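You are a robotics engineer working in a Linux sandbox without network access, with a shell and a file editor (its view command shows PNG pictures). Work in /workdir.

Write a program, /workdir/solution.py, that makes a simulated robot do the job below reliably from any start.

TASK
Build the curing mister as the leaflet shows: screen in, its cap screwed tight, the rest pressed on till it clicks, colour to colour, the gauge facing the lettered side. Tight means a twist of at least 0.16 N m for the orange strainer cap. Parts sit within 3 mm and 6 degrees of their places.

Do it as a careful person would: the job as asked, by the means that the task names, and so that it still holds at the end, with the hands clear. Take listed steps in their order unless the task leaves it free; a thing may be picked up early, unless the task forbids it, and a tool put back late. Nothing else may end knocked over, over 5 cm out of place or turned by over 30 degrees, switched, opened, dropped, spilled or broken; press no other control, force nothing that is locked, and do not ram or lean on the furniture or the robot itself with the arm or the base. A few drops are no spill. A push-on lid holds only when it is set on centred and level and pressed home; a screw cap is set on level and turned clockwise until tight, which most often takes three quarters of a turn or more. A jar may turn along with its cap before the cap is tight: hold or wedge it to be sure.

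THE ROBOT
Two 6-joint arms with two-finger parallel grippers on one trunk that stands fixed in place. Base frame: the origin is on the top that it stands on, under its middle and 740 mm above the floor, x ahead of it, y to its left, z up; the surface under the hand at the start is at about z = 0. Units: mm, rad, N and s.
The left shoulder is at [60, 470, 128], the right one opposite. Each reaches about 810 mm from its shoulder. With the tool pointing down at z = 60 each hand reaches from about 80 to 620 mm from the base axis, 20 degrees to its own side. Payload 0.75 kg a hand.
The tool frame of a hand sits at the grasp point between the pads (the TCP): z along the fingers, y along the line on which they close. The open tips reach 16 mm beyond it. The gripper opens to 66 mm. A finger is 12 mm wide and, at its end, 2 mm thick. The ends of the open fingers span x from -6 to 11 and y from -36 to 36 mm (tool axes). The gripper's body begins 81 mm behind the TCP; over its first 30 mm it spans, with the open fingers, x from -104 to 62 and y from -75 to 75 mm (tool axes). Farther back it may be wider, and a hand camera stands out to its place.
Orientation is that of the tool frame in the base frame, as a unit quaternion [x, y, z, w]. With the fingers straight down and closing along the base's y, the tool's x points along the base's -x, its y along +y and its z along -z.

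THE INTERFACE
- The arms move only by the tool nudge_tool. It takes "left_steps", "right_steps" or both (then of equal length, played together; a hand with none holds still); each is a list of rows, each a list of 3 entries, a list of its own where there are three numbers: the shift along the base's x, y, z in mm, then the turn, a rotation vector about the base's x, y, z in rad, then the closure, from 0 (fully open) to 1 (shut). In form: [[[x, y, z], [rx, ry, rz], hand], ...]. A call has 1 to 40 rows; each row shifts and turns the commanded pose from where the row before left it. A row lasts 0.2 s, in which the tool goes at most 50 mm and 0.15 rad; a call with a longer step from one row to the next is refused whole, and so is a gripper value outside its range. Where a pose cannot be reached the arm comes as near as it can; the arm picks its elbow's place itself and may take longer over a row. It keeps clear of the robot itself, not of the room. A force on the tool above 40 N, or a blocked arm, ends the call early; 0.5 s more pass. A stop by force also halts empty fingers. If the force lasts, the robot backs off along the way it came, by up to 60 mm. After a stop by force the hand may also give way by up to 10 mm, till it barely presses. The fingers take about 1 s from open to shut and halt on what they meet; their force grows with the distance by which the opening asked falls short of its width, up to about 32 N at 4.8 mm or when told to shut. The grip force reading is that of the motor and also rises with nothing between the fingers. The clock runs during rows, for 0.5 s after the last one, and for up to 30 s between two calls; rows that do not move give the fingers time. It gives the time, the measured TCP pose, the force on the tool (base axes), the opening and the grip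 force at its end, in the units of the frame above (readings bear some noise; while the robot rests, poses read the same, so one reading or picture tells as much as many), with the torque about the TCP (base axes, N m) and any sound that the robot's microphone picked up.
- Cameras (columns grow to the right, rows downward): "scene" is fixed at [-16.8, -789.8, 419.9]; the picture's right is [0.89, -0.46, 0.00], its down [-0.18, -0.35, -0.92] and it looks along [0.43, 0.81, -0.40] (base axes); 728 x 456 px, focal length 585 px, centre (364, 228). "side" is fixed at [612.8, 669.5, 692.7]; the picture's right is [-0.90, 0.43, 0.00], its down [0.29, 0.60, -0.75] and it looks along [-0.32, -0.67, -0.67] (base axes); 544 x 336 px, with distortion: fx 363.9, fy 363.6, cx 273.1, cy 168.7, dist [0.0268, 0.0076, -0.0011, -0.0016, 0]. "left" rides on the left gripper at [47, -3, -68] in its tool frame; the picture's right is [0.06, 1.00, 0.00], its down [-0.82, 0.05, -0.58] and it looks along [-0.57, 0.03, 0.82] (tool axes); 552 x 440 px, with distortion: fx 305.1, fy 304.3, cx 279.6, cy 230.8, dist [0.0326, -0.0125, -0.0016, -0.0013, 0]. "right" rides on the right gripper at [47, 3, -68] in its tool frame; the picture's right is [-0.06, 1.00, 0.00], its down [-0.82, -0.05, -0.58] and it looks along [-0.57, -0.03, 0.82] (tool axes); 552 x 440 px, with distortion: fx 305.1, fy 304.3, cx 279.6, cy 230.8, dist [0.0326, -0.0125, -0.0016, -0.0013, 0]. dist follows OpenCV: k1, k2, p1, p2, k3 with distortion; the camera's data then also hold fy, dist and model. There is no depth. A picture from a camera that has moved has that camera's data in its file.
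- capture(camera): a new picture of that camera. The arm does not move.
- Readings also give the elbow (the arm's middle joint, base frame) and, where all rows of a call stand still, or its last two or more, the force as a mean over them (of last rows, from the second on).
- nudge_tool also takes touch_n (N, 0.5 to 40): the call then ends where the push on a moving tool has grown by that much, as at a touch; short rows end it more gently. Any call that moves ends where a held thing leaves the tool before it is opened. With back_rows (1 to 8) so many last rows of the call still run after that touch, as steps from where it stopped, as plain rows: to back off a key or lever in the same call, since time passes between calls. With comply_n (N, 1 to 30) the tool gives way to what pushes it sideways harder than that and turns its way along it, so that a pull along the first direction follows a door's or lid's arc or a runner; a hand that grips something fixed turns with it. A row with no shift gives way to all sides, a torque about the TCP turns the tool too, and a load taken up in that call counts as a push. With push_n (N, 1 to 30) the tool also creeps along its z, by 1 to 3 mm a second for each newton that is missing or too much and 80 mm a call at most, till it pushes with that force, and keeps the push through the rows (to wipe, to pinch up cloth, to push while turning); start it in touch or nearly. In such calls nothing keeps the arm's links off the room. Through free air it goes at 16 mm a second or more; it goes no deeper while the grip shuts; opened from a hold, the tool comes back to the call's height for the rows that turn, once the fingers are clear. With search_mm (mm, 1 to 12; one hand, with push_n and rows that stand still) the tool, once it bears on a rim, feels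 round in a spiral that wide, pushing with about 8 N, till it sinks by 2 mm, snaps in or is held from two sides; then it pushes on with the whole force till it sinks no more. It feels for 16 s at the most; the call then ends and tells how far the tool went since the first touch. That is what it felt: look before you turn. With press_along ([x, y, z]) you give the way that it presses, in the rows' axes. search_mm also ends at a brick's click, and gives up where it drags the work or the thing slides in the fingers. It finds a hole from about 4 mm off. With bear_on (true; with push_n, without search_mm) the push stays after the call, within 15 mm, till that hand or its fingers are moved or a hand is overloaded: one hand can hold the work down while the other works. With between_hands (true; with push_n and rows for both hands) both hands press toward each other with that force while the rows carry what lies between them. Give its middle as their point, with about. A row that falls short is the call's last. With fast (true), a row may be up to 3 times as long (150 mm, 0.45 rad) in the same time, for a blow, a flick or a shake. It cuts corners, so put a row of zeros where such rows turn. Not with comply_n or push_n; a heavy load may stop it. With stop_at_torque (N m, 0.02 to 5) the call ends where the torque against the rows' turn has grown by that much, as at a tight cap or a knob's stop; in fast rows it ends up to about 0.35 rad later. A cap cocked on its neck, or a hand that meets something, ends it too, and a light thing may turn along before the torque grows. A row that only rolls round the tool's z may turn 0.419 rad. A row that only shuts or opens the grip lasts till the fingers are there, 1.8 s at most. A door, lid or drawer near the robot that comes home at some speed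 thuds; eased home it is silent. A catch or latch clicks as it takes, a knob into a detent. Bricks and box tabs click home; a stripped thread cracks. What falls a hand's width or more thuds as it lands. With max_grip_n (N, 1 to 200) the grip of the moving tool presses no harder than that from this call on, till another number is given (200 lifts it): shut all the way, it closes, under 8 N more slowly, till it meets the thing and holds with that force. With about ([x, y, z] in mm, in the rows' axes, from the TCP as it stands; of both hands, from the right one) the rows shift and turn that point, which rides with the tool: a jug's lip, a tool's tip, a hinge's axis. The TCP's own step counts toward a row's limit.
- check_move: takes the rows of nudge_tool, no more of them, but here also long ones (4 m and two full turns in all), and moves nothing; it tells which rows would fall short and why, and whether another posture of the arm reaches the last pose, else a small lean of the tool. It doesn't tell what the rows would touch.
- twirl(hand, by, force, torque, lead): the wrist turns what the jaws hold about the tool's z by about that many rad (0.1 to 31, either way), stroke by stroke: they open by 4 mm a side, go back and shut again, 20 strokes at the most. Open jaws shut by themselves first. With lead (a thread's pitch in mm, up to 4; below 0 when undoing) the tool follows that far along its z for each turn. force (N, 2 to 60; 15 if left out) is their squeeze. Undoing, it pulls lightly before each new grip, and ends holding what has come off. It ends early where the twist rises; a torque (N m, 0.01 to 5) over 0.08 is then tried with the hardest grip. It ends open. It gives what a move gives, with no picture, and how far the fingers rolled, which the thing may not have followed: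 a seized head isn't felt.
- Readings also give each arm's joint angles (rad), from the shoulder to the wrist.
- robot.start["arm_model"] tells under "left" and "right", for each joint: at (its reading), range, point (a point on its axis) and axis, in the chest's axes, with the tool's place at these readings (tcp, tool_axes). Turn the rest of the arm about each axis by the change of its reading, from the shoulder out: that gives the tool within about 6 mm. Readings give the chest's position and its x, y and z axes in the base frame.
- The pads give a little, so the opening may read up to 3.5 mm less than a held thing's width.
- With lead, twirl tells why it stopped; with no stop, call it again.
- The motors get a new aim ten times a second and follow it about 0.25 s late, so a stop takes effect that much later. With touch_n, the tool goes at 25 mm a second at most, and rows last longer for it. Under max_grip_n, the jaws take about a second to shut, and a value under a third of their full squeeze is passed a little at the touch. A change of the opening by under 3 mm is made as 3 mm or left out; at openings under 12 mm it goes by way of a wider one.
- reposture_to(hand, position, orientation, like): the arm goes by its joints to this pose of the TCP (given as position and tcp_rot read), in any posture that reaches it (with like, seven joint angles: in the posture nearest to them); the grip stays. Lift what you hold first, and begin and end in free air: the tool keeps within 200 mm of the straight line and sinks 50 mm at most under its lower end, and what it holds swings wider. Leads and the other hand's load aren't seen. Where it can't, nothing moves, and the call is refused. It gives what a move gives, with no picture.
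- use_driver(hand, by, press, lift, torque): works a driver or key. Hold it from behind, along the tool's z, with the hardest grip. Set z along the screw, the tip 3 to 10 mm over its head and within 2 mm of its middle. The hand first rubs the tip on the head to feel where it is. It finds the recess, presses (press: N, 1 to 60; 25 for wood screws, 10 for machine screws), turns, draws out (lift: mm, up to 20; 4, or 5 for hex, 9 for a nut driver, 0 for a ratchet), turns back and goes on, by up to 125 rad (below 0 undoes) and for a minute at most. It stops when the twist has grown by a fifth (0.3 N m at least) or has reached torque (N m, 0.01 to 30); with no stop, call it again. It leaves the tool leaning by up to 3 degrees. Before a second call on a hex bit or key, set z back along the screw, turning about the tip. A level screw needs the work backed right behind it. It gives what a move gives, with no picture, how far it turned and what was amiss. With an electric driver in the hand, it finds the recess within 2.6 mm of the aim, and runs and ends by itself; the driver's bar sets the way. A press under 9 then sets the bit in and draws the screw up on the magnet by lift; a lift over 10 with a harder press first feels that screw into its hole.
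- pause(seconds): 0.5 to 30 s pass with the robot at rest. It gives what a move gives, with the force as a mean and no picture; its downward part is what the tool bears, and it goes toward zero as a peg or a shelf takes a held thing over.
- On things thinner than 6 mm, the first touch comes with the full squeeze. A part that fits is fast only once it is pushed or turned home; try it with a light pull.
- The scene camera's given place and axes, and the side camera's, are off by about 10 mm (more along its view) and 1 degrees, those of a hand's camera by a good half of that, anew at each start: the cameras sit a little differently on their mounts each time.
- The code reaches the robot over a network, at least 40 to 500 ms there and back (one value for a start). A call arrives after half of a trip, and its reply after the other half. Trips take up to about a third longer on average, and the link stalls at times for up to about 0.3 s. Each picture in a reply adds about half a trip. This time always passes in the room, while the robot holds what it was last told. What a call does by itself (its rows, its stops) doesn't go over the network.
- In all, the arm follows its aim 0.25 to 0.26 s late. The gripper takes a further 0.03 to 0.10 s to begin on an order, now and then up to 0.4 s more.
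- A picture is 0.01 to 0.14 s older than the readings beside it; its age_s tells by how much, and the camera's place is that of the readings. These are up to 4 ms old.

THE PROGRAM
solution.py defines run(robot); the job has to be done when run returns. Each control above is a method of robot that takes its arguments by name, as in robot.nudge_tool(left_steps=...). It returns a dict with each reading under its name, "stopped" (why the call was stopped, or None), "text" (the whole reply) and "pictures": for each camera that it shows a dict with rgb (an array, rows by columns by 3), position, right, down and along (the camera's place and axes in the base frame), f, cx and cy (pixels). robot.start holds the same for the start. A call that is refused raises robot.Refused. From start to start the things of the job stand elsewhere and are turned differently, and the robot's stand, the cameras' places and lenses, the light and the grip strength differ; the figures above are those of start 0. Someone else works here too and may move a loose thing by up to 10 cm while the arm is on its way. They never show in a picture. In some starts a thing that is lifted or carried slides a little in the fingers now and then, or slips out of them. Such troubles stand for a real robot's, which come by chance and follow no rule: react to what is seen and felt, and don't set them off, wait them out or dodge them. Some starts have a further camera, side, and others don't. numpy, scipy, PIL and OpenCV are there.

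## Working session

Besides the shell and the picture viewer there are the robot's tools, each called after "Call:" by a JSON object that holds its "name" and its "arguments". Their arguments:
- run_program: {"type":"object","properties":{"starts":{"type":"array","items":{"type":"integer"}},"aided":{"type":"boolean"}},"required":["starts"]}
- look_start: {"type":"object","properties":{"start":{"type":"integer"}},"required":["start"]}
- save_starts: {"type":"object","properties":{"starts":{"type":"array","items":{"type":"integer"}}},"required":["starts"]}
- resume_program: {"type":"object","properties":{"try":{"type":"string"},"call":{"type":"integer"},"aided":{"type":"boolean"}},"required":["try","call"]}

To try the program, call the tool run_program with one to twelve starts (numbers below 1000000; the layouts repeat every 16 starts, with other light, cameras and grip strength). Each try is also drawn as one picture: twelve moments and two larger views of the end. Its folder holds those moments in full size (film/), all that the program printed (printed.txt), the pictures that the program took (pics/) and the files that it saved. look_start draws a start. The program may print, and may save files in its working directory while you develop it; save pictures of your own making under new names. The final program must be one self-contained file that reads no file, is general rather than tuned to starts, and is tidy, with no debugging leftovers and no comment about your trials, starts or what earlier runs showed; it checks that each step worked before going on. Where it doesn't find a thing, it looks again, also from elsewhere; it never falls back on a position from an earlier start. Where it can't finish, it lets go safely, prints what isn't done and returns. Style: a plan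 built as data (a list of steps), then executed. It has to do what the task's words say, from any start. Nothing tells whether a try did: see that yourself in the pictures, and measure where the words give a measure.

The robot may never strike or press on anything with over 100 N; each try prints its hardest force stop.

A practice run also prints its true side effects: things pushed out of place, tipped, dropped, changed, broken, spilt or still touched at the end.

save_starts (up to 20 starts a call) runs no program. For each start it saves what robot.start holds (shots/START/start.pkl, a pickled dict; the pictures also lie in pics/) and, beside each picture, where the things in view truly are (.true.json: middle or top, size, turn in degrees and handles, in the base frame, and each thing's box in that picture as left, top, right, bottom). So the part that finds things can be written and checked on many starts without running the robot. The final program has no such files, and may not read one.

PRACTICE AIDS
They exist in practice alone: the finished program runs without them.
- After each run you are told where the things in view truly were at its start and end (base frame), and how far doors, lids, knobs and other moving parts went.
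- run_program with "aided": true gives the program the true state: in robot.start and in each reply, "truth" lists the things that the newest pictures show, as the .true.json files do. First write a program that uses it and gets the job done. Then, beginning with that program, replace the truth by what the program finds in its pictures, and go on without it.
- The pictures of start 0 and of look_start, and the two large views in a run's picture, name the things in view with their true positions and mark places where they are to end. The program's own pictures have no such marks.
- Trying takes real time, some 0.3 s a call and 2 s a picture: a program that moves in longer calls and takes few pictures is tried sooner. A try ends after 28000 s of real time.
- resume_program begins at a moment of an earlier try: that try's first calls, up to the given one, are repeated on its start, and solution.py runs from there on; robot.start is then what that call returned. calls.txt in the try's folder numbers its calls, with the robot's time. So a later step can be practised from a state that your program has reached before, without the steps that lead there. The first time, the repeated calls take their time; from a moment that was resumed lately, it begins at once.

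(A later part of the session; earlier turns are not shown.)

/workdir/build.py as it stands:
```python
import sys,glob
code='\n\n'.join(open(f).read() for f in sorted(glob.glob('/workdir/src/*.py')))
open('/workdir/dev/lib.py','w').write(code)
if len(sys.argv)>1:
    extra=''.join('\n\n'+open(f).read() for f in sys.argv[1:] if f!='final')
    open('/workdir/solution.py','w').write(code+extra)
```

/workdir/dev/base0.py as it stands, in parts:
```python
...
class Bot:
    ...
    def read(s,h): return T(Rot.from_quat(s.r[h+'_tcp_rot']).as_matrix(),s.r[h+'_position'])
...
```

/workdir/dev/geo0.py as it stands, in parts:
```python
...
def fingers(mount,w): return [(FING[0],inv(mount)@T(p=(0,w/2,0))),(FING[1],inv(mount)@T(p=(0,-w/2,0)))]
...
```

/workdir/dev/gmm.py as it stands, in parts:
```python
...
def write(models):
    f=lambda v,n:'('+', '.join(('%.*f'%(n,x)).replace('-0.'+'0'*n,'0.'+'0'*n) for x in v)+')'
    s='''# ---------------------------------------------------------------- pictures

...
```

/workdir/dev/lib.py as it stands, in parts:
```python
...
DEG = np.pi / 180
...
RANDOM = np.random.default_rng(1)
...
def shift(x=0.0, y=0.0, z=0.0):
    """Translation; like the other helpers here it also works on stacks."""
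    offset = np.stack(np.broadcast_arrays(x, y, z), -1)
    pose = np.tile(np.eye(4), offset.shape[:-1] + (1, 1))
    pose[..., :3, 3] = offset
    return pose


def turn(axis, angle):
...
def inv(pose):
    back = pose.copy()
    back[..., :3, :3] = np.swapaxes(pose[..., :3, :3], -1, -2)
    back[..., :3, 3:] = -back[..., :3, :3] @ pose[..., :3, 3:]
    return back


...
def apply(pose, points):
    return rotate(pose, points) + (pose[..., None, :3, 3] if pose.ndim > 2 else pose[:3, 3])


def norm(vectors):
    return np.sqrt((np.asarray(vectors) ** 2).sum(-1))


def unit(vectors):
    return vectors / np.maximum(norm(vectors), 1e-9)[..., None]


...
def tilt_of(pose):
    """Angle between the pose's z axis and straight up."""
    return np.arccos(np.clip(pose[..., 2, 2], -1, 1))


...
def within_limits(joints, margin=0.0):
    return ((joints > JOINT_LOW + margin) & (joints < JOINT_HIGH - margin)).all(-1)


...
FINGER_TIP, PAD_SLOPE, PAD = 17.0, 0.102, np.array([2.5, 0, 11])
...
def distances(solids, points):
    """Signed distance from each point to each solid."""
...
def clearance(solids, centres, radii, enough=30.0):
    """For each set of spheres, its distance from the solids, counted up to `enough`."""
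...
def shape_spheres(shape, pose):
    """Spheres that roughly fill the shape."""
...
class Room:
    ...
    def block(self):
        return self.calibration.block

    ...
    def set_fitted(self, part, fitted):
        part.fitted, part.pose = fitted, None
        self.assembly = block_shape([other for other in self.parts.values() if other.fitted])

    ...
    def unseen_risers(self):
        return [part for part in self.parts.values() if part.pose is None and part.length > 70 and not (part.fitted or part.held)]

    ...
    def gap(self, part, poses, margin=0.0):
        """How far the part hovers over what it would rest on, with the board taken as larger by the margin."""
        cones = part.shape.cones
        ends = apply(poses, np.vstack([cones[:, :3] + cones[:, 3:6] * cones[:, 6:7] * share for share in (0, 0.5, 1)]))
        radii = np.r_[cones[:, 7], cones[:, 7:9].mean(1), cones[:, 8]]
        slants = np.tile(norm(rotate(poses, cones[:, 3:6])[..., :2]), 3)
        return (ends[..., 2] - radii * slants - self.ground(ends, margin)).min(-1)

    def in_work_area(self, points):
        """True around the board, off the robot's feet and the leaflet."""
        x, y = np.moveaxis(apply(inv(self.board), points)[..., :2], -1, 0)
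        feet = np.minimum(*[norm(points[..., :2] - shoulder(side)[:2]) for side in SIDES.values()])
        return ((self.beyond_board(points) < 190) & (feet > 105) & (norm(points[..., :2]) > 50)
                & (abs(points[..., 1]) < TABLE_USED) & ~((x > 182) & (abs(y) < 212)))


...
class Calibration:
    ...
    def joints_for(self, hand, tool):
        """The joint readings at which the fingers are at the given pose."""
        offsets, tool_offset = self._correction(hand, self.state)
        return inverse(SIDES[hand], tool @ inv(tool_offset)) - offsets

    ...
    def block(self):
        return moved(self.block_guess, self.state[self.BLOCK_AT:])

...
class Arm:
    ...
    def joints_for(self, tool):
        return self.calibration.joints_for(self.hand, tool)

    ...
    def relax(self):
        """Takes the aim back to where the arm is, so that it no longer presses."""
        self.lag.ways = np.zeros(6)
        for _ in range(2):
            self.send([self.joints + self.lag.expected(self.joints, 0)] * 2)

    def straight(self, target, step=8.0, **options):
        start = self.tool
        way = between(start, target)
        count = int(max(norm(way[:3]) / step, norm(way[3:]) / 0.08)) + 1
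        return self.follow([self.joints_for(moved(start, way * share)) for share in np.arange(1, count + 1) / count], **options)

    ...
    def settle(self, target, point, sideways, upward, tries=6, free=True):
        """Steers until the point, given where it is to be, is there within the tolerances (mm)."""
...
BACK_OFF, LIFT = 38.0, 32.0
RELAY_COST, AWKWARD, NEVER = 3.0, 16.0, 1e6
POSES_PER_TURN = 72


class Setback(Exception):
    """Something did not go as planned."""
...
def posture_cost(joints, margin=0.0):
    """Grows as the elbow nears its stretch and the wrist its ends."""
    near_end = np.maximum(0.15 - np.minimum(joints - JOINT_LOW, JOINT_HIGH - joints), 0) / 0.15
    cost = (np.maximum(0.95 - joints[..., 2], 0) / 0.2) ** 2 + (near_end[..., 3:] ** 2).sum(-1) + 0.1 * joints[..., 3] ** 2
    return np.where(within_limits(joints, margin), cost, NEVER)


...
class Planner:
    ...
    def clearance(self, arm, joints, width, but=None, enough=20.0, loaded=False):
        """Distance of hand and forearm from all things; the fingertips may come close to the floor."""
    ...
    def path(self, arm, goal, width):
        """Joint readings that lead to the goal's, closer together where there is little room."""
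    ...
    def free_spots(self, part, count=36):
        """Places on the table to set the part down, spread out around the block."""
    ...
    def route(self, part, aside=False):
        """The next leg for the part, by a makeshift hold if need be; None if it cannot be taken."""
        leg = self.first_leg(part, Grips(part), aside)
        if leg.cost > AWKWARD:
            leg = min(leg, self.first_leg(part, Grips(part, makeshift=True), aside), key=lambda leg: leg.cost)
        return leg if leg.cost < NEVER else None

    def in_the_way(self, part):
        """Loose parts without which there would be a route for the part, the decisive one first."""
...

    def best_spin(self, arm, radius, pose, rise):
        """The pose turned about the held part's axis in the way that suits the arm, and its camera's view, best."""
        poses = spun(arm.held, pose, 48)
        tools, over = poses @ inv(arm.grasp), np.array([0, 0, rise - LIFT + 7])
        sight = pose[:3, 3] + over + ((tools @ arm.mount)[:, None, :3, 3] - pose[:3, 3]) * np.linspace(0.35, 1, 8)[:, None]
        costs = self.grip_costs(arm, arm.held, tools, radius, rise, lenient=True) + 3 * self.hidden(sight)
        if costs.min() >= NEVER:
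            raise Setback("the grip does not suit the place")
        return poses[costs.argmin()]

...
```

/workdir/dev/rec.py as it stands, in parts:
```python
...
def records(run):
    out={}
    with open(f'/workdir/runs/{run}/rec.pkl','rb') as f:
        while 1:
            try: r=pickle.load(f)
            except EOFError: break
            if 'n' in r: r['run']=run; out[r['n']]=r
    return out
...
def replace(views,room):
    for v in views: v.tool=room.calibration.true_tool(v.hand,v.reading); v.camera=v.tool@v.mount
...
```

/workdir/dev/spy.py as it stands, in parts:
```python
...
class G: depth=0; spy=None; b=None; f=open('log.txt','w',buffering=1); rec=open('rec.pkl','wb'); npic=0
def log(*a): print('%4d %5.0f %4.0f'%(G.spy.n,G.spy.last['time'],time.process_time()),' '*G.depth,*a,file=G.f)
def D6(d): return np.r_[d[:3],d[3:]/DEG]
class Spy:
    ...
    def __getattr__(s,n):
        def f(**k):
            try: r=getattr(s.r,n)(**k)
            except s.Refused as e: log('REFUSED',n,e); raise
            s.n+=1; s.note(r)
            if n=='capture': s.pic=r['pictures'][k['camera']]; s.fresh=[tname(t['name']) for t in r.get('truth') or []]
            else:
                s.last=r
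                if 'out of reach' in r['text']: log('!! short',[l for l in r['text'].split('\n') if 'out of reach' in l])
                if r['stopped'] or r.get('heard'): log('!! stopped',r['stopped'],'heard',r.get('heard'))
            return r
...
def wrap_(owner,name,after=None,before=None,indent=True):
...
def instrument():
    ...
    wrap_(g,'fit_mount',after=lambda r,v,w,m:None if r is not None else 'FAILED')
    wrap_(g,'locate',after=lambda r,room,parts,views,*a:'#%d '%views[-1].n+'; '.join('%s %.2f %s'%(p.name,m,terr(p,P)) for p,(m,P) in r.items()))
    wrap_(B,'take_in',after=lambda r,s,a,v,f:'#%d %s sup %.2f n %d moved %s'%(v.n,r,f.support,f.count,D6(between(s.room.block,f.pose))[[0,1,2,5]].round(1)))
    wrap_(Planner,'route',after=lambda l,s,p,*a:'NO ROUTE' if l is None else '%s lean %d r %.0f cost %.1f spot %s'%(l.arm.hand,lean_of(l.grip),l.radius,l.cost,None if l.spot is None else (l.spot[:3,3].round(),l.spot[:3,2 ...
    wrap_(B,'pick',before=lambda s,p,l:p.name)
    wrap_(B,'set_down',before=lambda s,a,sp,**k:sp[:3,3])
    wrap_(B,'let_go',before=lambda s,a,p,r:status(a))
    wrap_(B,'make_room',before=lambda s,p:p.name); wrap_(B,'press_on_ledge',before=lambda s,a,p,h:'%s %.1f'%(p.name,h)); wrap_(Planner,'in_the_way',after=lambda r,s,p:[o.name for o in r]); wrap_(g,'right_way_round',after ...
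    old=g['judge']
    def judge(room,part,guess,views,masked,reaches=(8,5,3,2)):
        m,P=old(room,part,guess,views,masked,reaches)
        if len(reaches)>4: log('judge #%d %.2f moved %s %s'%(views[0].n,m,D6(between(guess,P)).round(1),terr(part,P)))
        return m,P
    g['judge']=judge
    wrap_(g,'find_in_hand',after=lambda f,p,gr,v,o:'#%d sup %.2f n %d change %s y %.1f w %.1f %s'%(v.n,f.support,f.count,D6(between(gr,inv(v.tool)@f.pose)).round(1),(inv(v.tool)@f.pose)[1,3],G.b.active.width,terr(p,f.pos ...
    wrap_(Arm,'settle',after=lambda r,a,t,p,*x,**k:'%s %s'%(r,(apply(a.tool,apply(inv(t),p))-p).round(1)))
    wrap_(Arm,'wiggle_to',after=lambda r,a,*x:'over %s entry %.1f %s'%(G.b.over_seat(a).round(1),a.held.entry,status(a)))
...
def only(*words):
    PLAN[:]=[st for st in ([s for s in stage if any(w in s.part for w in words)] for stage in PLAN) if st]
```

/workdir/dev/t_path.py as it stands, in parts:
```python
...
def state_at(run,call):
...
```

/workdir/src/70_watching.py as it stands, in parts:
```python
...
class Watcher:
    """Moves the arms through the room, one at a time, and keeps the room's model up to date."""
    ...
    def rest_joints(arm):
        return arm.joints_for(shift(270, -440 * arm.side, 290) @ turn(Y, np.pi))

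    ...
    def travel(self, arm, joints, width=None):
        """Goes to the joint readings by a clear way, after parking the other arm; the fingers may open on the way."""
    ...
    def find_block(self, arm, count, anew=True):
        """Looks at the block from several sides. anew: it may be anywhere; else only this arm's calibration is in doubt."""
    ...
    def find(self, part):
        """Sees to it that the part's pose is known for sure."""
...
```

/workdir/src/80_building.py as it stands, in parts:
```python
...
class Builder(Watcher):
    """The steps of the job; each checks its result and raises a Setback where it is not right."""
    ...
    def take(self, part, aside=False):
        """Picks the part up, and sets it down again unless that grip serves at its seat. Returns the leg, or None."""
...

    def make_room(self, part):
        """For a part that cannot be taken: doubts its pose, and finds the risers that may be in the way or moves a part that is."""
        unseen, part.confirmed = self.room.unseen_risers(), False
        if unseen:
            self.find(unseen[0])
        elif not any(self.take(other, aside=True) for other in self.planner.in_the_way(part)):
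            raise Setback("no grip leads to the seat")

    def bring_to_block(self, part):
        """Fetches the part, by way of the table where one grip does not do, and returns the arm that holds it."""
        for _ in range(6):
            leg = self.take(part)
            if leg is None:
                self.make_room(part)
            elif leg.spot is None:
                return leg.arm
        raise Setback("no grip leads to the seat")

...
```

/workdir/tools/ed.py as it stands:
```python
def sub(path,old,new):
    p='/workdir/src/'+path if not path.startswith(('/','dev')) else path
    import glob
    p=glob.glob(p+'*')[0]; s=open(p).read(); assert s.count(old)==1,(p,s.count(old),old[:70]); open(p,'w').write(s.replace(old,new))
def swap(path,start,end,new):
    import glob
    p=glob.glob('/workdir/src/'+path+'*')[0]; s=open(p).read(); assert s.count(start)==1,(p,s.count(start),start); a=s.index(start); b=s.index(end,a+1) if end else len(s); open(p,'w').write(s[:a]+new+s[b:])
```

```bash
cd /workdir && python3 - <<'E'
exec(open('/workdir/tools/ed.py').read())
sub('60','''    def best_spin(self''','''    def shove(self, part, count=6000):
        """The arm, its tool's first and last pose, and the part's shift, for pushing it into the open with shut fingers."""
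        things, middle, spheres = self.room.things(part), part.middle(), shape_spheres(part.shape, part.pose)
        bearing, side, roll = RANDOM.uniform(-np.pi, np.pi, (3, count))
        ways = np.c_[np.cos(bearing), np.sin(bearing), np.zeros(count)]
        moves = ways * RANDOM.uniform(12, 45, (count, 1))
        behind = (spheres[:, 3] - ways @ (spheres[:, :3] - middle).T).max(1) + RANDOM.uniform(5, 12, count)
        firsts = (shift(*(middle - ways * behind[:, None]).T) @ turn(Z, side) @ turn(Y, np.pi - RANDOM.uniform(0, 55 * DEG, count))
                  @ turn(Z, roll) @ shift(-PAD[0], 0, 5 - FINGER_TIP))
        strokes = moves + ways * 6
        lanes = np.min([clearance(things, spheres[:, :3] + [0, 0, 4] + share * moves[:, None], spheres[:, 3], 4.0)
                        for share in np.linspace(0.2, 1, 5)], axis=0)
        gains = distances(np.array(things), middle + moves + [0, 0, 25]).min(1).clip(0, 50) / 4 + lanes
        rows, options = np.nonzero((lanes > -1) & self.room.in_work_area(middle + 2 * moves))[0], []
        for arm in self.arms:
            costs = -gains[rows]
            for share, back, but in ((0, BACK_OFF, None), (0, 0, None), (0.33, 0, part), (0.67, 0, part), (1, 0, part), (1, BACK_OFF, part)):
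                joints = arm.joints_for(shift(*share * strokes[rows].T) @ firsts[rows] @ shift(z=-back))
                room = self.clearance(arm, joints, 0, but, 10.0)
                costs += posture_cost(joints) / 4 + np.where(room > 1.5, (3 / np.maximum(room, 1.5)) ** 2, NEVER)
            options += [(cost, arm, row) for cost, row in zip(costs, rows) if cost < NEVER / 8]
        if not options:
            raise Setback("it can neither be taken nor pushed free")
        _, arm, row = min(options, key=lambda option: option[0])
        return arm, firsts[row], shift(*strokes[row]) @ firsts[row], moves[row]

    def best_spin(self''')
swap('80','    def make_room(self','    def bring_to_block','''    def shove(self, part):
        """Pushes a part that cannot be taken into the open."""
        arm, first, last, move = self.planner.shove(part)
        self.travel(arm, arm.joints_for(first @ shift(z=-BACK_OFF)), 0)
        arm.settle(first @ shift(z=-18), apply(first, PAD - [0, 0, 18]), 1.5, 3.0, tries=3)
        arm.straight(first, 5.0)
        arm.straight(last, 3.0, free=False)
        arm.relax()
        arm.straight(arm.tool @ shift(z=-BACK_OFF), 6.0)
        part.pose, part.confirmed = shift(*move) @ part.pose, False
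        self.find_block(arm, 2)

    def make_room(self, part):
        """For a part that cannot be taken: finds the risers that may be in the way, or moves a part that is, or the part itself."""
        unseen, part.confirmed = self.room.unseen_risers(), False
        if unseen:
            return self.find(unseen[0])
        others = self.planner.in_the_way(part)
        if not any(self.take(other, aside=True) for other in others):
            self.shove((others + [part])[0])

''')
E
grep -n "^PAD\|^FINGER_TIP" src/*.py; python3 build.py; cd dev; cat > t_shove.py <<'E'
from t_path import *
np.set_printoptions(linewidth=220,suppress=True,precision=2)
rng=np.random.default_rng(int(sys.argv[4]) if len(sys.argv)>4 else 0)
room,arms,pl,last=state_at(sys.argv[1],int(sys.argv[2]))
for a in arms: a.q=Watcher.rest_joints(a); a.held=None
p=room.parts[sys.argv[3]]
if p.fitted: room.set_fitted(p,False)
p.held=False
print([q.name for q in room.parts.values() if q.fitted])
res=[]
while len(res)<24:
    xy=rng.uniform([-165,-75],[165,75]); P=room.block@shift(*xy,10)@turn(Z,rng.uniform(0,7))@turn(Y,p.lying)@turn(Z,np.pi/2)@shift(z=-p.length/2)
    P=shift(z=-room.gap(p,P))@P; sp=shape_spheres(p.shape,P); p.pose=P
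    if clearance(room.things(p),sp[None,:,:3]+[0,0,1],sp[:,3])[0]<-0.5: continue
    hist=[]
    for k in range(4):
        if pl.route(p): hist.append('OK'); break
        t=time.time()
        try: arm,f,l,m=pl.shove(p)
        except Setback: hist.append('STUCK'); break
        p.pose=shift(*m)@p.pose; p.pose=shift(z=-room.gap(p,p.pose))@p.pose
        hist.append('%s lean %.0f to %s %.1fs'%(arm.hand[0],180-tilt_of(f)/DEG,apply(inv(room.block),p.middle()).round(),time.time()-t))
    res.append(hist)
    if hist!=['OK']: print(xy.round(),hist)
print('direct',sum(h==['OK'] for h in res),'rescued',sum(h[-1]=='OK' and len(h)>1 for h in res),'of',len(res))
E
python3 t_shove.py 029_start93 681 "green nozzle"
```

```text
src/20_shapes.py:161:FINGER_TIP, PAD_SLOPE, PAD = 17.0, 0.102, np.array([2.5, 0, 11])
['red riser', 'yellow riser', 'green riser', 'red nozzle', 'yellow nozzle', 'strainer cap', 'screen']
[ 45. -35.] ['r lean 24 to [ 68. -68. -15.] 2.0s', 'r lean 35 to [ 99. -74. -15.] 1.8s', 'OK']
[35. 34.] ['STUCK']
[144.  47.] ['l lean 50 to [165.  36. -15.] 1.5s', 'STUCK']
[-107.   54.] ['l lean 25 to [-70.  48.  10.] 1.7s', 'OK']
[73.  4.] ['r lean 42 to [52. -1. 10.] 2.0s', 'r lean 30 to [68. -3. 10.] 2.1s', 'r lean 33 to [101.  -2.  10.] 2.1s', 'OK']
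[ 31. -24.] ['r lean 15 to [26. -7. 10.] 2.0s', 'OK']
[-20.  68.] ['l lean 47 to [-43.  69. -15.] 1.9s', 'l lean 43 to [-87.  72. -15.] 1.8s', 'OK']
[141.  70.] ['l lean 50 to [155.  67. -15.] 1.1s', 'STUCK']
direct 16 rescued 5 of 24
```

```bash
cd /workdir && python3 - <<'E'
exec(open('/workdir/tools/ed.py').read())
swap('60','    def shove(self, part','    def best_spin(self','''    def shove(self, part, count=30000):
        """The arm, its tool's first pose, and the stroke, for pushing the part into the open with shut fingers."""
        things, middle, spheres = self.room.things(part), part.middle(), shape_spheres(part.shape, part.pose)
        bearing, side, roll = RANDOM.uniform(-np.pi, np.pi, (3, count))
        ways = np.c_[np.cos(bearing), np.sin(bearing), np.zeros(count)]
        moves = ways * RANDOM.uniform(12, 45, (count, 1))
        behind = (spheres[:, 3] - ways @ (spheres[:, :3] - middle).T).max(1) + RANDOM.uniform(5, 12, count)
        firsts = (shift(*(middle - ways * behind[:, None]).T) @ turn(Z, side) @ turn(Y, np.pi - RANDOM.uniform(0, 68 * DEG, count))
                  @ turn(Z, roll) @ shift(-PAD[0], 0, 5 - FINGER_TIP))
        strokes, options = moves + 6 * ways, []
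        lanes = np.min([clearance(things, spheres[:, :3] + [0, 0, 4] + share * moves[:, None], spheres[:, 3], 4.0)
                        for share in np.linspace(0.2, 1, 5)], axis=0)
        gains = distances(np.array(things), middle + moves + [0, 0, 25]).min(1).clip(0, 50) / 4 + lanes
        for arm in self.arms:
            rows, costs = np.nonzero((lanes > -1) & self.room.in_work_area(middle + 1.5 * moves))[0], -gains
            for share, back in ((0, 0), (0, BACK_OFF), (0.33, 0), (0.67, 0), (1, 0), (1, BACK_OFF)):
                joints = arm.joints_for(shift(*share * strokes[rows].T) @ firsts[rows] @ shift(z=-back))
                reached = within_limits(joints)
                rows, joints = rows[reached], joints[reached]
                room = self.clearance(arm, joints, 0, part if share else None, 10.0)
                costs[rows] += posture_cost(joints) / 4 + (3 / np.maximum(room, 1.5)) ** 2
                rows = rows[room > 1.5]
            options += [(costs[row], arm, firsts[row], strokes[row]) for row in rows]
        if not options:
            raise Setback("it can neither be taken nor pushed free")
        return min(options, key=lambda option: option[0])[1:]

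''')
sub('80','''        arm, first, last, move = self.planner.shove(part)''','''        arm, first, stroke = self.planner.shove(part)''')
sub('80','''        arm.straight(last, 3.0, free=False)''','''        arm.straight(shift(*stroke) @ first, 3.0, free=False)''')
sub('80','shift(*move) @ part.pose, False','shift(*stroke) @ part.pose, False')
sub('dev/t_shove','arm,f,l,m=pl.shove(p)','arm,f,m=pl.shove(p); m=m-6*unit(m)') if False else None
E
sed -i 's/arm,f,l,m=pl.shove(p)/arm,f,m=pl.shove(p); m=m-6*unit(m)/' dev/t_shove.py; python3 build.py; cd dev; /usr/bin/time -f %MKB python3 t_shove.py 029_start93 681 "green nozzle"; /usr/bin/time -f %MKB python3 t_shove.py 029_start92 950 "red knob" 1
```

```text
bash: /usr/bin/time: No such file or directory
bash: /usr/bin/time: No such file or directory
```

```bash
cd /workdir/dev; echo "import resource; print('peak MB',resource.getrusage(resource.RUSAGE_SELF).ru_maxrss//1024)" >> t_shove.py; python3 t_shove.py 029_start93 681 "green nozzle" & python3 t_shove.py 029_start92 950 "drain cap" 1 > /tmp/o2; wait; cat /tmp/o2
```

```text
['red riser', 'yellow riser', 'green riser', 'red nozzle', 'yellow nozzle', 'strainer cap', 'screen']
[ 45. -35.] ['l lean 29 to [ 67. -72. -15.] 2.9s', 'OK']
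[35. 34.] ['l lean 50 to [39. 19. 10.] 1.9s', 'l lean 56 to [32.  7. 10.] 2.2s', 'r lean 52 to [37. 21. 10.] 2.1s', 'l lean 56 to [29. -0. 10.] 2.2s']
[144.  47.] ['l lean 56 to [167.  39. -15.] 1.6s', 'r lean 28 to [168.  54. -15.] 1.0s', 'STUCK']
[-107.   54.] ['l lean 30 to [-138.   79.  -15.] 2.7s', 'OK']
[73.  4.] ['r lean 37 to [36. -6. 10.] 2.3s', 'OK']
[ 31. -24.] ['r lean 10 to [29. -3. 10.] 2.8s', 'OK']
[-20.  68.] ['l lean 45 to [-56.  73. -15.] 2.4s', 'OK']
[141.  70.] ['l lean 42 to [158.  73. -15.] 1.3s', 'l lean 44 to [177.  47. -15.] 0.8s', 'r lean 47 to [171.  63. -27.] 1.0s', 'STUCK']
direct 16 rescued 5 of 24
peak MB 201
['red riser', 'yellow riser', 'green riser', 'red knob', 'yellow knob', 'green knob', 'red nozzle', 'yellow nozzle', 'green nozzle', 'strainer cap', 'gauge', 'hose tail', 'screen']
[108. -14.] ['STUCK']
[-15. -55.] ['l lean 7 to [ -3. -98. -16.] 2.9s', 'OK']
[-72.  -2.] ['l lean 34 to [-56.   0.   9.] 2.3s', 'l lean 26 to [-43.   5.   9.] 2.2s', 'STUCK']
[91. 17.] ['STUCK']
[3. 2.] ['STUCK']
[ 95. -46.] ['r lean 57 to [ 93. -19.   9.] 2.4s', 'STUCK']
[119.  56.] ['r lean 49 to [ 88.  80. -16.] 1.9s', 'r lean 47 to [ 72.  80. -16.] 1.9s', 'r lean 34 to [ 59.  78. -16.] 1.9s', 'STUCK']
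[108.  58.] ['r lean 39 to [ 92.  65. -16.] 2.1s', 'STUCK']
[-84.  40.] ['STUCK']
[-52.   7.] ['STUCK']
[-141.  -36.] ['l lean 48 to [-133.  -79.  -16.] 2.7s', 'OK']
[29. 51.] ['STUCK']
direct 12 rescued 2 of 24
peak MB 214
```

```bash
cd /workdir && ls dev/ | head -80; cat build.py; sed -n 672,678p runs/029_start93/calls.txt; ls runs | tail -3; cat > dev/resume93.py <<'E'
def choose(spy):
    a=spy.capture(camera='left'); b=spy.capture(camera='right')
    spy.start=dict(b,pictures={'left':a['pictures']['left'],'right':b['pictures']['right']}); G.npic=2
    init=Builder.__init__
    def ini(s,r):
        init(s,r)
        for n in ['red riser','yellow riser','green riser','red nozzle','yellow nozzle','strainer cap','screen']: s.room.set_fitted(s.room.parts[n],True)
    Builder.__init__=ini
    only('green nozzle','gauge')
E
python3 - <<'E'
s=open('/workdir/dev/spy.py').read()
if "'shove'" not in s:
    s=s.replace("    old=g['judge']","    wrap_(B,'shove',before=lambda s,p:p.name); wrap_(Planner,'shove',after=lambda r,s,p:'%s lean %.0f at %s stroke %s'%(r[0].hand,180-tilt_of(r[1])/DEG,r[1][:3,3],r[2]))\n    old=g['judge']")
    open('/workdir/dev/spy.py','w').write(s)
E
python3 build.py dev/spy.py dev/resume93.py && cd /tmp && python3 -c "import sys; sys.path.insert(0,'/workdir'); import solution"
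```

```text
base0.py
bore.pkl
cal1.py
cal2.py
cal3.py
cal4.py
cal5.py
calf.py
col0.py
col1.py
col2.py
colours.pkl
dbg.py
dial.pkl
dims.py
dims2.py
exp1.py
exp2.py
exp3.py
exp4.py
exp5.py
exp6.py
exp7.py
exp8.py
exp9.py
fit6.pkl
fit6b.pkl
fv.py
geo0.py
gmm.py
grip.py
init6.pkl
lib.py
mounts.pkl
moves.py
off.py
rec.py
refine.py
seated.py
sid.py
sid2.py
sid3.py
sid4.py
sid5.py
spy.py
t_board.py
t_bore.py
t_bore2.py
t_bore3.py
t_capend.py
t_col.py
t_creep.py
t_dial.py
t_dial2.py
t_dial3.py
t_dial4.py
t_end.py
t_fine.py
t_grip.py
t_ins.py
t_inspect.py
t_j.py
t_lagrange.py
t_loc.py
t_loc2.py
t_lost.py
t_mem.py
t_mount.py
t_nr.py
t_onblock.py
t_one.py
t_ortho.py
t_path.py
t_path2.py
t_plan.py
t_plan2.py
t_sane.py
t_sb.py
t_screen.py
t_self.py
import sys,glob
code='\n\n'.join(open(f).read() for f in sorted(glob.glob('/workdir/src/*.py')))
open('/workdir/dev/lib.py','w').write(code)
if len(sys.argv)>1:
    extra=''.join('\n\n'+open(f).read() for f in sys.argv[1:] if f!='final')
    open('/workdir/solution.py','w').write(code+extra)
672 1151.3 s capture
673 1152.2 s reposture_to
674 1156.0 s nudge_tool
675 1156.1 s capture
676 1157.2 s reposture_to
677 1161.3 s nudge_tool
678 1161.3 s capture
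029_start97
029_start98
029_start99
```

Call:
{"name": "resume_program", "arguments": {"try": "029_start93", "call": 675, "aided": true}}

```text
start 93: the program crashed; ended at 1156 s after 2 calls; force stops 0; side effects: none; picture: runs/030_start93/film.png
truly, at the start (base frame, mm): mister block middle [360.0, 7.0, 36.0], turned -23.0 degrees; strainer screen middle [356.0, 431.0, 33.0], turned 161.0 degrees; red riser middle [531.0, -247.0, 16.0], turned 83.0 degrees; red nozzle middle [326.0, -336.0, 21.0], turned -48.0 degrees; red tap knob middle [164.0, -260.0, 14.0], turned 25.0 degrees; yellow riser middle [413.0, -315.0, 64.0], turned -90.0 degrees; yellow nozzle middle [497.0, -355.0, 21.0], turned -103.0 degrees; yellow tap knob middle [229.0, -167.0, 26.0], turned 44.0 degrees; green riser middle [413.0, -245.0, 76.0], turned -90.0 degrees; green nozzle middle [335.0, -298.0, 21.0], turned -121.0 degrees; green tap knob middle [257.0, -318.0, 26.0], turned 69.0 degrees; pressure gauge middle [434.0, 341.0, 22.0], turned -179.0 degrees; blue hose tail middle [496.0, 339.0, 22.0], turned -133.0 degrees; black drain cap middle [284.0, 359.0, 22.0], turned 127.0 degrees; mister ware board middle [353.0, 50.0, 12.0], turned -90.0 degrees; mister leaflet middle [635.0, 74.0, 133.0], turned -89.0 degrees
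truly, at the end (base frame, mm): mister block middle [351.0, 2.0, 36.0], turned -27.0 degrees; strainer screen middle [260.0, 75.0, 58.0], turned 86.0 degrees; red riser middle [378.0, 22.0, 79.0], turned 28.0 degrees; red nozzle middle [378.0, 22.0, 123.0], turned -135.0 degrees; red tap knob middle [164.0, -260.0, 14.0], turned 25.0 degrees; yellow riser middle [426.0, -3.0, 92.0], turned 166.0 degrees; yellow nozzle middle [426.0, -3.0, 147.0], turned 179.0 degrees; yellow tap knob middle [229.0, -167.0, 26.0], turned 44.0 degrees; green riser middle [473.0, -27.0, 104.0], turned -39.0 degrees; green nozzle middle [407.0, -16.0, 47.0], turned 21.0 degrees; green tap knob middle [257.0, -318.0, 26.0], turned 69.0 degrees; pressure gauge middle [434.0, 341.0, 22.0], turned -179.0 degrees; blue hose tail middle [496.0, 339.0, 22.0], turned -133.0 degrees; black drain cap middle [284.0, 359.0, 22.0], turned 127.0 degrees; orange strainer cap middle [260.0, 75.0, 66.0], turned 99.0 degrees; mister leaflet middle [635.0, 74.0, 133.0], turned -89.0 degrees
Traceback (most recent call last):
  File "solution.py", line 2557, in run
    try: real_run(spy)
         ~~~~~~~~^^^^^
  File "solution.py", line 2437, in run
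    builder, troubles = Builder(robot), {}
                        ~~~~~~~^^^^^^^
  File "solution.py", line 2573, in ini
    init(s,r)
    ~~~~^^^^^
  File "solution.py", line 2551, in ini
    def ini(s,r): G.b=s; init(s,r)
                         ~~~~^^^^^
  File "solution.py", line 1777, in __init__
    self.arms = [Arm(robot, hand, self.calibration) for hand in SIDES]
                 ~~~^^^^^^^^^^^^^^^^^^^^^^^^^^^^^^^
  File "solution.py", line 1295, in __init__
    self.aim, self.closure = self.joints, 1 - self.width / OPEN_WIDTH
                             ^^^^^^^^^^^
  File "solution.py", line 1306, in joints
    return inverse(self.side, self.reading)
                              ^^^^^^^^^^^^
  File "solution.py", line 1302, in reading
    return frame(Rotation.from_quat(self.reply[self.hand + "_tcp_rot"]).as_matrix(), self.reply[self.hand + "_position"])
                                    ~~~~~~~~~~^^^^^^^^^^^^^^^^^^^^^^^^
KeyError: 'left_tcp_rot'
```

```bash
cd /workdir && sed -i "s/spy.start=dict(b,pictures/spy.start=dict(spy.pause(seconds=0.5),pictures/" dev/resume93.py && sed -i "s/^        def f(\*\*k):/        def f(**k):/" dev/spy.py && sed -i "s/def log(\*a): print('%4d %5.0f %4.0f'%(G.spy.n,G.spy.last\['time'\]/def log(*a): print('%4d %5.0f %4.0f'%(G.spy.n,G.spy.last.get('time',0)/" dev/spy.py && python3 build.py dev/spy.py dev/resume93.py
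```

```text
(no output)
```

Call:
{"name": "resume_program", "arguments": {"try": "029_start93", "call": 675, "aided": true}}

```text
start 93: the program ran to its end; ended at 2037 s after 468 calls; force stops 0; side effects: none; picture: runs/031_start93/film.png
truly, at the start (base frame, mm): mister block middle [360.0, 7.0, 36.0], turned -23.0 degrees; strainer screen middle [356.0, 431.0, 33.0], turned 161.0 degrees; red riser middle [531.0, -247.0, 16.0], turned 83.0 degrees; red nozzle middle [326.0, -336.0, 21.0], turned -48.0 degrees; red tap knob middle [164.0, -260.0, 14.0], turned 25.0 degrees; yellow riser middle [413.0, -315.0, 64.0], turned -90.0 degrees; yellow nozzle middle [497.0, -355.0, 21.0], turned -103.0 degrees; yellow tap knob middle [229.0, -167.0, 26.0], turned 44.0 degrees; green riser middle [413.0, -245.0, 76.0], turned -90.0 degrees; green nozzle middle [335.0, -298.0, 21.0], turned -121.0 degrees; green tap knob middle [257.0, -318.0, 26.0], turned 69.0 degrees; pressure gauge middle [434.0, 341.0, 22.0], turned -179.0 degrees; blue hose tail middle [496.0, 339.0, 22.0], turned -133.0 degrees; black drain cap middle [284.0, 359.0, 22.0], turned 127.0 degrees; mister ware board middle [353.0, 50.0, 12.0], turned -90.0 degrees; mister leaflet middle [635.0, 74.0, 133.0], turned -89.0 degrees
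truly, at the end (base frame, mm): mister block middle [351.0, 2.0, 36.0], turned -27.0 degrees; red riser middle [378.0, 22.0, 79.0], turned 28.0 degrees; red nozzle middle [378.0, 22.0, 123.0], turned -135.0 degrees; red tap knob middle [164.0, -260.0, 14.0], turned 25.0 degrees; yellow riser middle [426.0, -2.0, 92.0], turned 166.0 degrees; yellow nozzle middle [426.0, -2.0, 147.0], turned 179.0 degrees; yellow tap knob middle [229.0, -167.0, 26.0], turned 44.0 degrees; green riser middle [473.0, -26.0, 104.0], turned -39.0 degrees; green nozzle middle [528.0, -97.0, 9.0], turned 1.0 degrees; green tap knob middle [257.0, -318.0, 26.0], turned 69.0 degrees; pressure gauge middle [325.0, 49.0, 70.0], turned -28.0 degrees; blue hose tail middle [496.0, 339.0, 22.0], turned -133.0 degrees; black drain cap middle [284.0, 359.0, 22.0], turned 127.0 degrees; orange strainer cap middle [260.0, 76.0, 66.0], turned 99.0 degrees; yellow cloth middle [119.0, 672.0, 21.0], its own corners [[70.0, 698.0, 1.0], [133.0, 585.0, 3.0], [111.0, 724.0, 53.0], [172.0, 772.0, 1.0]], 18% lying open; teal t-shirt middle [126.0, -716.0, 46.0], its own corners (two of the hem, then the upper outer ends) [[225.0, -759.0, 2.0], [193.0, -740.0, 2.0], [223.0, -676.0, 31.0], [222.0, -690.0, 4.0]], the middle of its top edge [68.0, -695.0, 79.0], 12% lying open
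not done: green nozzle: it can neither be taken nor pushed free
```

```bash
cd /workdir; grep -v "take_in\|settle\|push over\|right_way\|find_in_hand" runs/031_start93/log.txt | cut -c1-200 | head -120
```

```text
   0  1156    1  /workdir/runs/031_start93
   3  1157    1  get_ready 
  19  1177    2  survey 
  19  1177    2   find_block 
  49  1222    5   find_block 
  81  1272   18   locate> #26 yellow knob 0.96 err [ 1.7  0.7 -2.5] tilt 0/0; red knob 0.95 err [ 2.5 -0.3 -2.5] tilt 0/0; hose tail 0.91 err [-3.7  3.9 -0.6] tilt 96/97; green knob 0.88 err [ 3.8 -0.
  81  1272   19   locate> #26 green nozzle 0.90 err [-0.1  3.5 -1.1] tilt 89/90
  81  1272   19  survey> board [351.75  51.8 ] missing []
  81  1272   19  press_on green nozzle
  81  1272   19   inspect green nozzle
  87  1294   20    locate> #28 green nozzle 0.96 err [-0.2  4.  -1. ] tilt 90/90
  87  1294   20   route> NO ROUTE
  87  1294   20   make_room green nozzle
  87  1294   20     route> NO ROUTE
  87  1294   20     route> NO ROUTE
  87  1294   21     route> NO ROUTE
  87  1294   21     route> NO ROUTE
  87  1294   21    in_the_way> []
  87  1294   21    shove green nozzle
  87  1294   22      SETBACK in shove it can neither be taken nor pushed free
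  87  1294   22  recover 
  89  1299   22  press_on green nozzle
  89  1299   22   inspect green nozzle
  95  1309   23    locate> #30 green nozzle 0.95 err [-0.1  4.  -1.2] tilt 91/90
  95  1309   23   route> NO ROUTE
  95  1309   23   make_room green nozzle
  95  1309   23     route> NO ROUTE
  95  1309   24     route> NO ROUTE
  95  1309   24     route> NO ROUTE
  95  1309   24     route> NO ROUTE
  95  1309   24    in_the_way> []
  95  1309   24    shove green nozzle
  95  1309   25     shove> right lean 49 at [425.8  -32.71  52.19] stroke [-16.36   9.16   0.  ]
 105  1330   25     find_block 
 112  1343   28   inspect green nozzle
 118  1352   28    locate> #34 green nozzle 0.93 err [ 0.1  3.  -0.4] tilt 90/90
 118  1352   29   route> NO ROUTE
 118  1352   29   make_room green nozzle
 118  1352   29     route> NO ROUTE
 118  1352   29     route> NO ROUTE
 118  1352   29     route> NO ROUTE
 118  1352   30     route> NO ROUTE
 118  1352   30    in_the_way> []
 118  1352   30    shove green nozzle
 118  1352   31     shove> right lean 32 at [379.87 -31.56  55.38] stroke [ 8.95 17.27  0.  ]
 128  1371   31     find_block 
 135  1385   34   inspect green nozzle
 141  1397   35    locate> #38 green nozzle 0.93 err [-0.4  3.2 -0.2] tilt 95/90
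 141  1397   35   route> NO ROUTE
 141  1397   35   make_room green nozzle
 141  1397   35     route> NO ROUTE
 141  1397   35     route> NO ROUTE
 141  1397   35     route> NO ROUTE
 141  1397   36     route> NO ROUTE
 141  1397   36    in_the_way> []
 141  1397   36    shove green nozzle
 141  1397   37      SETBACK in shove it can neither be taken nor pushed free
 141  1397   37  recover 
 143  1401   37  press_on green nozzle
 143  1401   37   inspect green nozzle
 149  1410   37    locate> #40 green nozzle 0.94 err [-0.2  3.2 -0.3] tilt 90/90
 149  1410   38   route> NO ROUTE
 149  1410   38   make_room green nozzle
 149  1410   38     route> NO ROUTE
 149  1410   38     route> NO ROUTE
 149  1410   38     route> NO ROUTE
 149  1410   39     route> NO ROUTE
 149  1410   39    in_the_way> []
 149  1410   39    shove green nozzle
 149  1410   40     shove> left lean 55 at [406.21  35.32  52.18] stroke [ -1.21 -18.73   0.  ]
 161  1443   40     find_block 
 168  1457   43   inspect green nozzle
 174  1467   44    locate> #44 green nozzle 0.87 err [-0.1  2.2 -0.3] tilt 90/90
 174  1467   44   route> NO ROUTE
 174  1467   44   make_room green nozzle
 174  1467   44     route> NO ROUTE
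 174  1467   44     route> NO ROUTE
 174  1467   45     route> NO ROUTE
 174  1467   45     route> NO ROUTE
 174  1467   45    in_the_way> []
 174  1467   45    shove green nozzle
 174  1467   46     shove> right lean 49 at [388.08 -34.14  54.69] stroke [ 7.2  23.36  0.  ]
 185  1493   47     find_block 
 192  1506   49   inspect green nozzle
 198  1524   50    locate> #48 green nozzle 0.88 err [-0.3  3.8 -1.7] tilt 91/90
 198  1524   51   route> NO ROUTE
 198  1524   51   make_room green nozzle
 198  1524   51     route> NO ROUTE
 198  1524   51     route> NO ROUTE
 198  1524   51     route> NO ROUTE
 198  1524   52     route> NO ROUTE
 198  1524   52    in_the_way> []
 198  1524   52    shove green nozzle
 198  1524   53     shove> left lean 57 at [419.56  38.48  50.86] stroke [-11.01 -18.26   0.  ]
 210  1551   53     find_block 
 217  1564   55   inspect green nozzle
 223  1569   56    locate> #52 green nozzle 0.89 err [-0.1  2.8 -1.4] tilt 88/90
 223  1569   56   route> NO ROUTE
 223  1569   56   make_room green nozzle
 223  1569   57     route> NO ROUTE
 223  1569   57     route> NO ROUTE
 223  1569   57     route> NO ROUTE
 223  1569   57     route> NO ROUTE
 223  1569   57    in_the_way> []
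 223  1569   57    shove green nozzle
 223  1569   59     shove> left lean 50 at [411.98  33.21  52.75] stroke [ -6.72 -22.3    0.  ]
 233  1596   62     find_block 
 240  1611   64   inspect green nozzle
 246  1621   65    locate> #56 green nozzle 0.92 err [ 0.8  2.2 -0.8] tilt 90/90
 246  1621   65   route> NO ROUTE
 246  1621   65   make_room green nozzle
 246  1621   65     route> NO ROUTE
 246  1621   66     route> NO ROUTE
 246  1621   66     route> NO ROUTE
 246  1621   66     route> NO ROUTE
 246  1621   66    in_the_way> []
 246  1621   66    shove green nozzle
 246  1621   68     shove> right lean 36 at [369.03  -1.04  55.31] stroke [ 23.6  -13.61   0.  ]
 257  1647   68     find_block 
 264  1661   70   inspect green nozzle
```

```bash
cd /workdir && grep -v "take_in\|settle\|push over\|right_way\|find_in_hand\|NO ROUTE\|make_room\|in_the_way\|find_block\| inspect" runs/031_start93/log.txt | cut -c1-200 | sed -n 38,110p; cd dev; python3 - <<'E'
from t_path import *
last=None
for n,r in records('031_start93').items():
    t=r['truth'].get('green nozzle')
    if t:
        c=apply(inv(r['block']),np.array(t['centre'])).round()
        if last is None or norm(c-last)>3: print(n,r['call'],t['centre'],c,'yaw',t['yaw']+27); last=c
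E
```

```text
 246  1621   68     shove> right lean 36 at [369.03  -1.04  55.31] stroke [ 23.6  -13.61   0.  ]
 270  1672   71    locate> #60 green nozzle 0.84 err [-0.4  3.4 -0.2] tilt 90/90
 270  1672   72    shove green nozzle
 270  1672   74     shove> right lean 40 at [389.89  -0.67  55.06] stroke [ 18.75 -21.22   0.  ]
 286  1710   76   SETBACK in press_on no grip leads to the seat
 286  1710   76  recover 
 288  1712   76  press_on green nozzle
 294  1721   77    locate> #64 green nozzle 0.91 err [0.2 3.2 0.1] tilt 94/91
 294  1721   78    shove green nozzle
 294  1721   79     shove> right lean 38 at [399.03 -21.12  54.82] stroke [ 40.62 -28.95   0.  ]
 317  1766   82    locate> #68 green nozzle 0.92 err [0.  2.8 0. ] tilt 89/90
 317  1766   83    shove green nozzle
 317  1766   85     shove> right lean 41 at [437.1  -31.04  55.22] stroke [ 26.17 -18.84   0.  ]
 340  1812   88    locate> #72 green nozzle 0.90 err [ 0.6  4.2 -0.8] tilt 91/90
 340  1812   89    shove green nozzle
 340  1812   90     shove> right lean 38 at [461.07 -58.77  54.63] stroke [35.58 -5.04  0.  ]
 364  1860   93    locate> #76 green nozzle 0.90 err [ 0.6  3.9 -0.5] tilt 90/90
 364  1860   94    shove green nozzle
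 364  1860   95      SETBACK in shove it can neither be taken nor pushed free
 364  1860   95  recover 
 366  1864   95  press_on green nozzle
 372  1874   96    locate> #78 green nozzle 0.77 err [ 0.7  3.9 -0.7] tilt 90/90
 372  1874   97    shove green nozzle
 372  1874   98      SETBACK in shove it can neither be taken nor pushed free
 372  1874   98  recover 
 374  1879   98  press_on green nozzle
 380  1888   99    locate> #80 green nozzle 0.79 err [ 1.4  4.2 -1. ] tilt 88/90
 380  1888  100    shove green nozzle
 380  1888  101      SETBACK in shove it can neither be taken nor pushed free
 380  1888  101  recover 
 382  1892  101  press_on gauge
 390  1905  102    locate> #82 gauge 0.78 err [-2.8  2.6 -0.7] tilt 91/91
 390  1905  104   route> left lean -64 r 20 cost 4.3 spot None
 390  1905  104   pick gauge
 394  1918  104    judge #83 0.74 moved [ 0.4  0.7  0.1  0.1 -0.  -0.1] err [-2.4  3.3 -0.5] tilt 91/91
 401  1927  104   lower_onto 
 409  1945  105    wiggle_to> over [-0.4  1.4  1.3] entry 10.5 F [4.2, -4.7, 4.8] T [0.05, -0.15, 0.02] w 38.1
 409  1945  105   press_home lean 63 q2 1.74
 411  1947  105    !! stopped None heard snap
 411  1947  105   let_go F [-6.9, -0.1, 14.4] T [-0.26, 0.33, 0.02] w 38.1
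 416  1952  105    fit_on_seat> #87 [-0.2 -0.4 -0.3 -0.2 -0.  -0.3]
 416  1952  105   sits_right> True err [-0.4  2.4 -0.1] tilt 0/0 TRUE off [ 1. -1.  0.] tilt 0 yaw -1 blk [351.0, 2.0] -27.0
 416  1952  105  press_on> DONE gauge
 416  1952  105  press_on green nozzle
 424  1966  107    locate> #89 green nozzle 0.76 err [ 1.2  4.7 -1.2] tilt 89/90
 424  1966  108    shove green nozzle
 424  1966  108      SETBACK in shove it can neither be taken nor pushed free
 424  1966  108  recover 
 426  1971  108  press_on green nozzle
 432  1977  110    locate> #91 green nozzle 0.72 err [ 1.2  4.5 -1.2] tilt 92/90
 432  1977  111    shove green nozzle
 432  1977  111      SETBACK in shove it can neither be taken nor pushed free
 432  1977  111  recover 
 434  1982  111  press_on green nozzle
 440  1993  113    locate> #93 green nozzle 0.72 err [ 0.7  3.9 -0.7] tilt 89/90
 440  1993  113    shove green nozzle
 440  1993  114      SETBACK in shove it can neither be taken nor pushed free
 440  1993  114  recover 
 442  1998  114  press_on green nozzle
 448  2007  116    locate> #95 green nozzle 0.69 err [ 0.6  3.8 -0.6] tilt 89/90
 448  2007  117    shove green nozzle
 448  2007  117      SETBACK in shove it can neither be taken nor pushed free
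 448  2007  117  recover 
 450  2012  117  press_on green nozzle
 456  2018  118    locate> #97 green nozzle 0.73 err [ 0.9  4.1 -1.1] tilt 89/90
 456  2018  119    shove green nozzle
 456  2018  120      SETBACK in shove it can neither be taken nor pushed free
 456  2018  120  recover 
 458  2022  120  press_on green nozzle
 464  2029  121    locate> #99 green nozzle 0.73 err [ 1.2  4.5 -1. ] tilt 90/90
 464  2029  122    shove green nozzle
 464  2029  122      SETBACK in shove it can neither be taken nor pushed free
 464  2029  122  recover 
3 11 [407.0, -16.0, 47.0] [407. -16.  47.] yaw 48.0
8 25 [407.0, -16.0, 47.0] [59. 12. 10.] yaw 48.0
18 57 [407.0, -16.0, 47.0] [59.  7. 10.] yaw 48.0
31 109 [396.0, -13.0, 46.0] [47.  5.  9.] yaw -140.0
35 132 [405.0, -6.0, 46.0] [52. 15.  9.] yaw 50.0
41 165 [399.0, -10.0, 46.0] [48.  9.  9.] yaw -116.0
45 189 [406.0, 4.0, 47.0] [48. 25. 10.] yaw 58.0
49 214 [399.0, -2.0, 46.0] [45. 16.  9.] yaw -117.0
53 237 [394.0, -10.0, 46.0] [44.  7.  9.] yaw -99.0
57 261 [415.0, -20.0, 46.0] [67.  7.  9.] yaw -77.0
61 283 [430.0, -37.0, 46.0] [88. -1.  9.] yaw -94.0
65 308 [464.0, -45.0, 46.0] [122.   7.   9.] yaw -41.0
69 331 [486.0, -59.0, 46.0] [148.   4.   9.] yaw -9.0
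73 354 [528.0, -97.0, 9.0] [202. -11. -28.] yaw 28.0
```

```bash
cd /workdir && python3 - <<'E'
exec(open('/workdir/tools/ed.py').read())
sub('60','''        gains = distances(np.array(things), middle + moves + [0, 0, 25]).min(1).clip(0, 50) / 4 + lanes
''','''        spots = np.array([spot for spot in self.free_spots(part) if spot[0] < OPEN_UP_TO])
        gains = lanes - norm(middle + moves[:, None] - spots).min(1) / 4
''')
sub('60','''np.nonzero((lanes > -1) & self.room.in_work_area(middle + 1.5 * moves))[0], -gains''','''np.nonzero((lanes > -1) & (moves[:, 0] < max(OPEN_UP_TO - middle[0], 5)))[0], -gains''')
sub('60','RANDOM.uniform(5, 12, count)','RANDOM.uniform(4, 18, count)')
sub('60','shift(-PAD[0], 0, 5 - FINGER_TIP))','shift(-PAD[0], 0, RANDOM.uniform(0, 6, count) - FINGER_TIP))')
sub('60','strokes, options = moves + 6 * ways, []','strokes, options = moves + 8 * ways, []')
sub('60','POSES_PER_TURN = 72\n','POSES_PER_TURN = 72\nOPEN_UP_TO = 430.0  # Farther ahead, the leaflet hems a part in.\n')
E
python3 build.py; cd dev; cat > t_shove.py <<'E'
from t_path import *
np.set_printoptions(linewidth=220,suppress=True,precision=2)
rng=np.random.default_rng(int(sys.argv[4]) if len(sys.argv)>4 else 0)
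room,arms,pl,last=state_at(sys.argv[1],int(sys.argv[2]))
for a in arms: a.q=Watcher.rest_joints(a); a.held=None
p=room.parts[sys.argv[3]]
if p.fitted: room.set_fitted(p,False)
p.held=False
print([q.name for q in room.parts.values() if q.fitted])
def lay(xyz):
    P=shift(*xyz)@turn(Z,rng.uniform(0,7))@turn(Y,p.lying)@turn(Z,np.pi/2)@shift(z=-p.length/2)
    P=shift(z=-room.gap(p,P))@P; sp=shape_spheres(p.shape,P)
    return P if clearance(room.things(p),sp[None,:,:3]+[0,0,1],sp[:,3])[0]>-0.5 else None
res=[]
while len(res)<20:
    xy=rng.uniform([-20,-65],[150,65]); p.pose=lay(apply(room.block,np.r_[xy,10]))
    if p.pose is None: continue
    hist=[]; stuck=0
    for k in range(10):
        if pl.route(p): hist.append('OK'); break
        try: arm,f,m=pl.shove(p)
        except Setback:
            hist.append('-'); stuck+=1
            if stuck>2: break
            continue
        c=p.middle()
        for _ in range(200):
            P=lay(c+m*rng.uniform(0.4,1.2)+rng.normal(size=3)*4)
            if P is not None: p.pose=P; break
        hist.append('%s'%(apply(inv(room.block),p.middle()).round()[:2].astype(int)))
    res.append(hist)
    if hist!=['OK']: print(xy.round(),*hist)
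print('direct',sum(h==['OK'] for h in res),'rescued',sum(h[-1]=='OK' and len(h)>1 for h in res),'of',len(res))
E
python3 t_shove.py 029_start93 681 "green nozzle" & python3 t_shove.py 029_start98 528 "green nozzle" 1 > /tmp/o2; wait; cat /tmp/o2
```

```text
['red riser', 'yellow riser', 'green riser', 'red nozzle', 'yellow nozzle', 'strainer cap', 'screen']
[147.  24.] [127  -4] OK
[ 37. -14.] [ 47 -41] [ 70 -79] OK
[140. -18.] [138 -43] OK
[101.  56.] [40 60] OK
[120.  -3.] [104  -9] OK
[144.   8.] [116   2] OK
[ 29. -11.] [ 67 -51] OK
[149. -24.] [123 -65] [ 80 -72] [ 48 -92] OK
direct 12 rescued 8 of 20
['red riser', 'yellow riser', 'green riser', 'strainer cap', 'screen']
[67. 59.] [107  93] OK
[ 73. -61.] [109 -86] OK
[  3. -13.] [-14 -33] OK
[102.  44.] [90 34] [101  53] [145  62] OK
[ 98. -42.] [ 89 -65] OK
[53. 48.] [25 47] [52 58] OK
[145.  36.] [122  79] OK
[3. 1.] [-21  16] OK
[46. 62.] [ 9 83] OK
direct 11 rescued 9 of 20
```

```bash
cd /workdir && python3 build.py dev/spy.py && cd /tmp && python3 -c "import sys; sys.path.insert(0,'/workdir'); import solution" && rm -rf /tmp/src_032 && cp -r /workdir/src /tmp/src_032; df -h /workdir | tail -1
```

```text
/dev/vda        252G  6.5G   75G   9% /
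```

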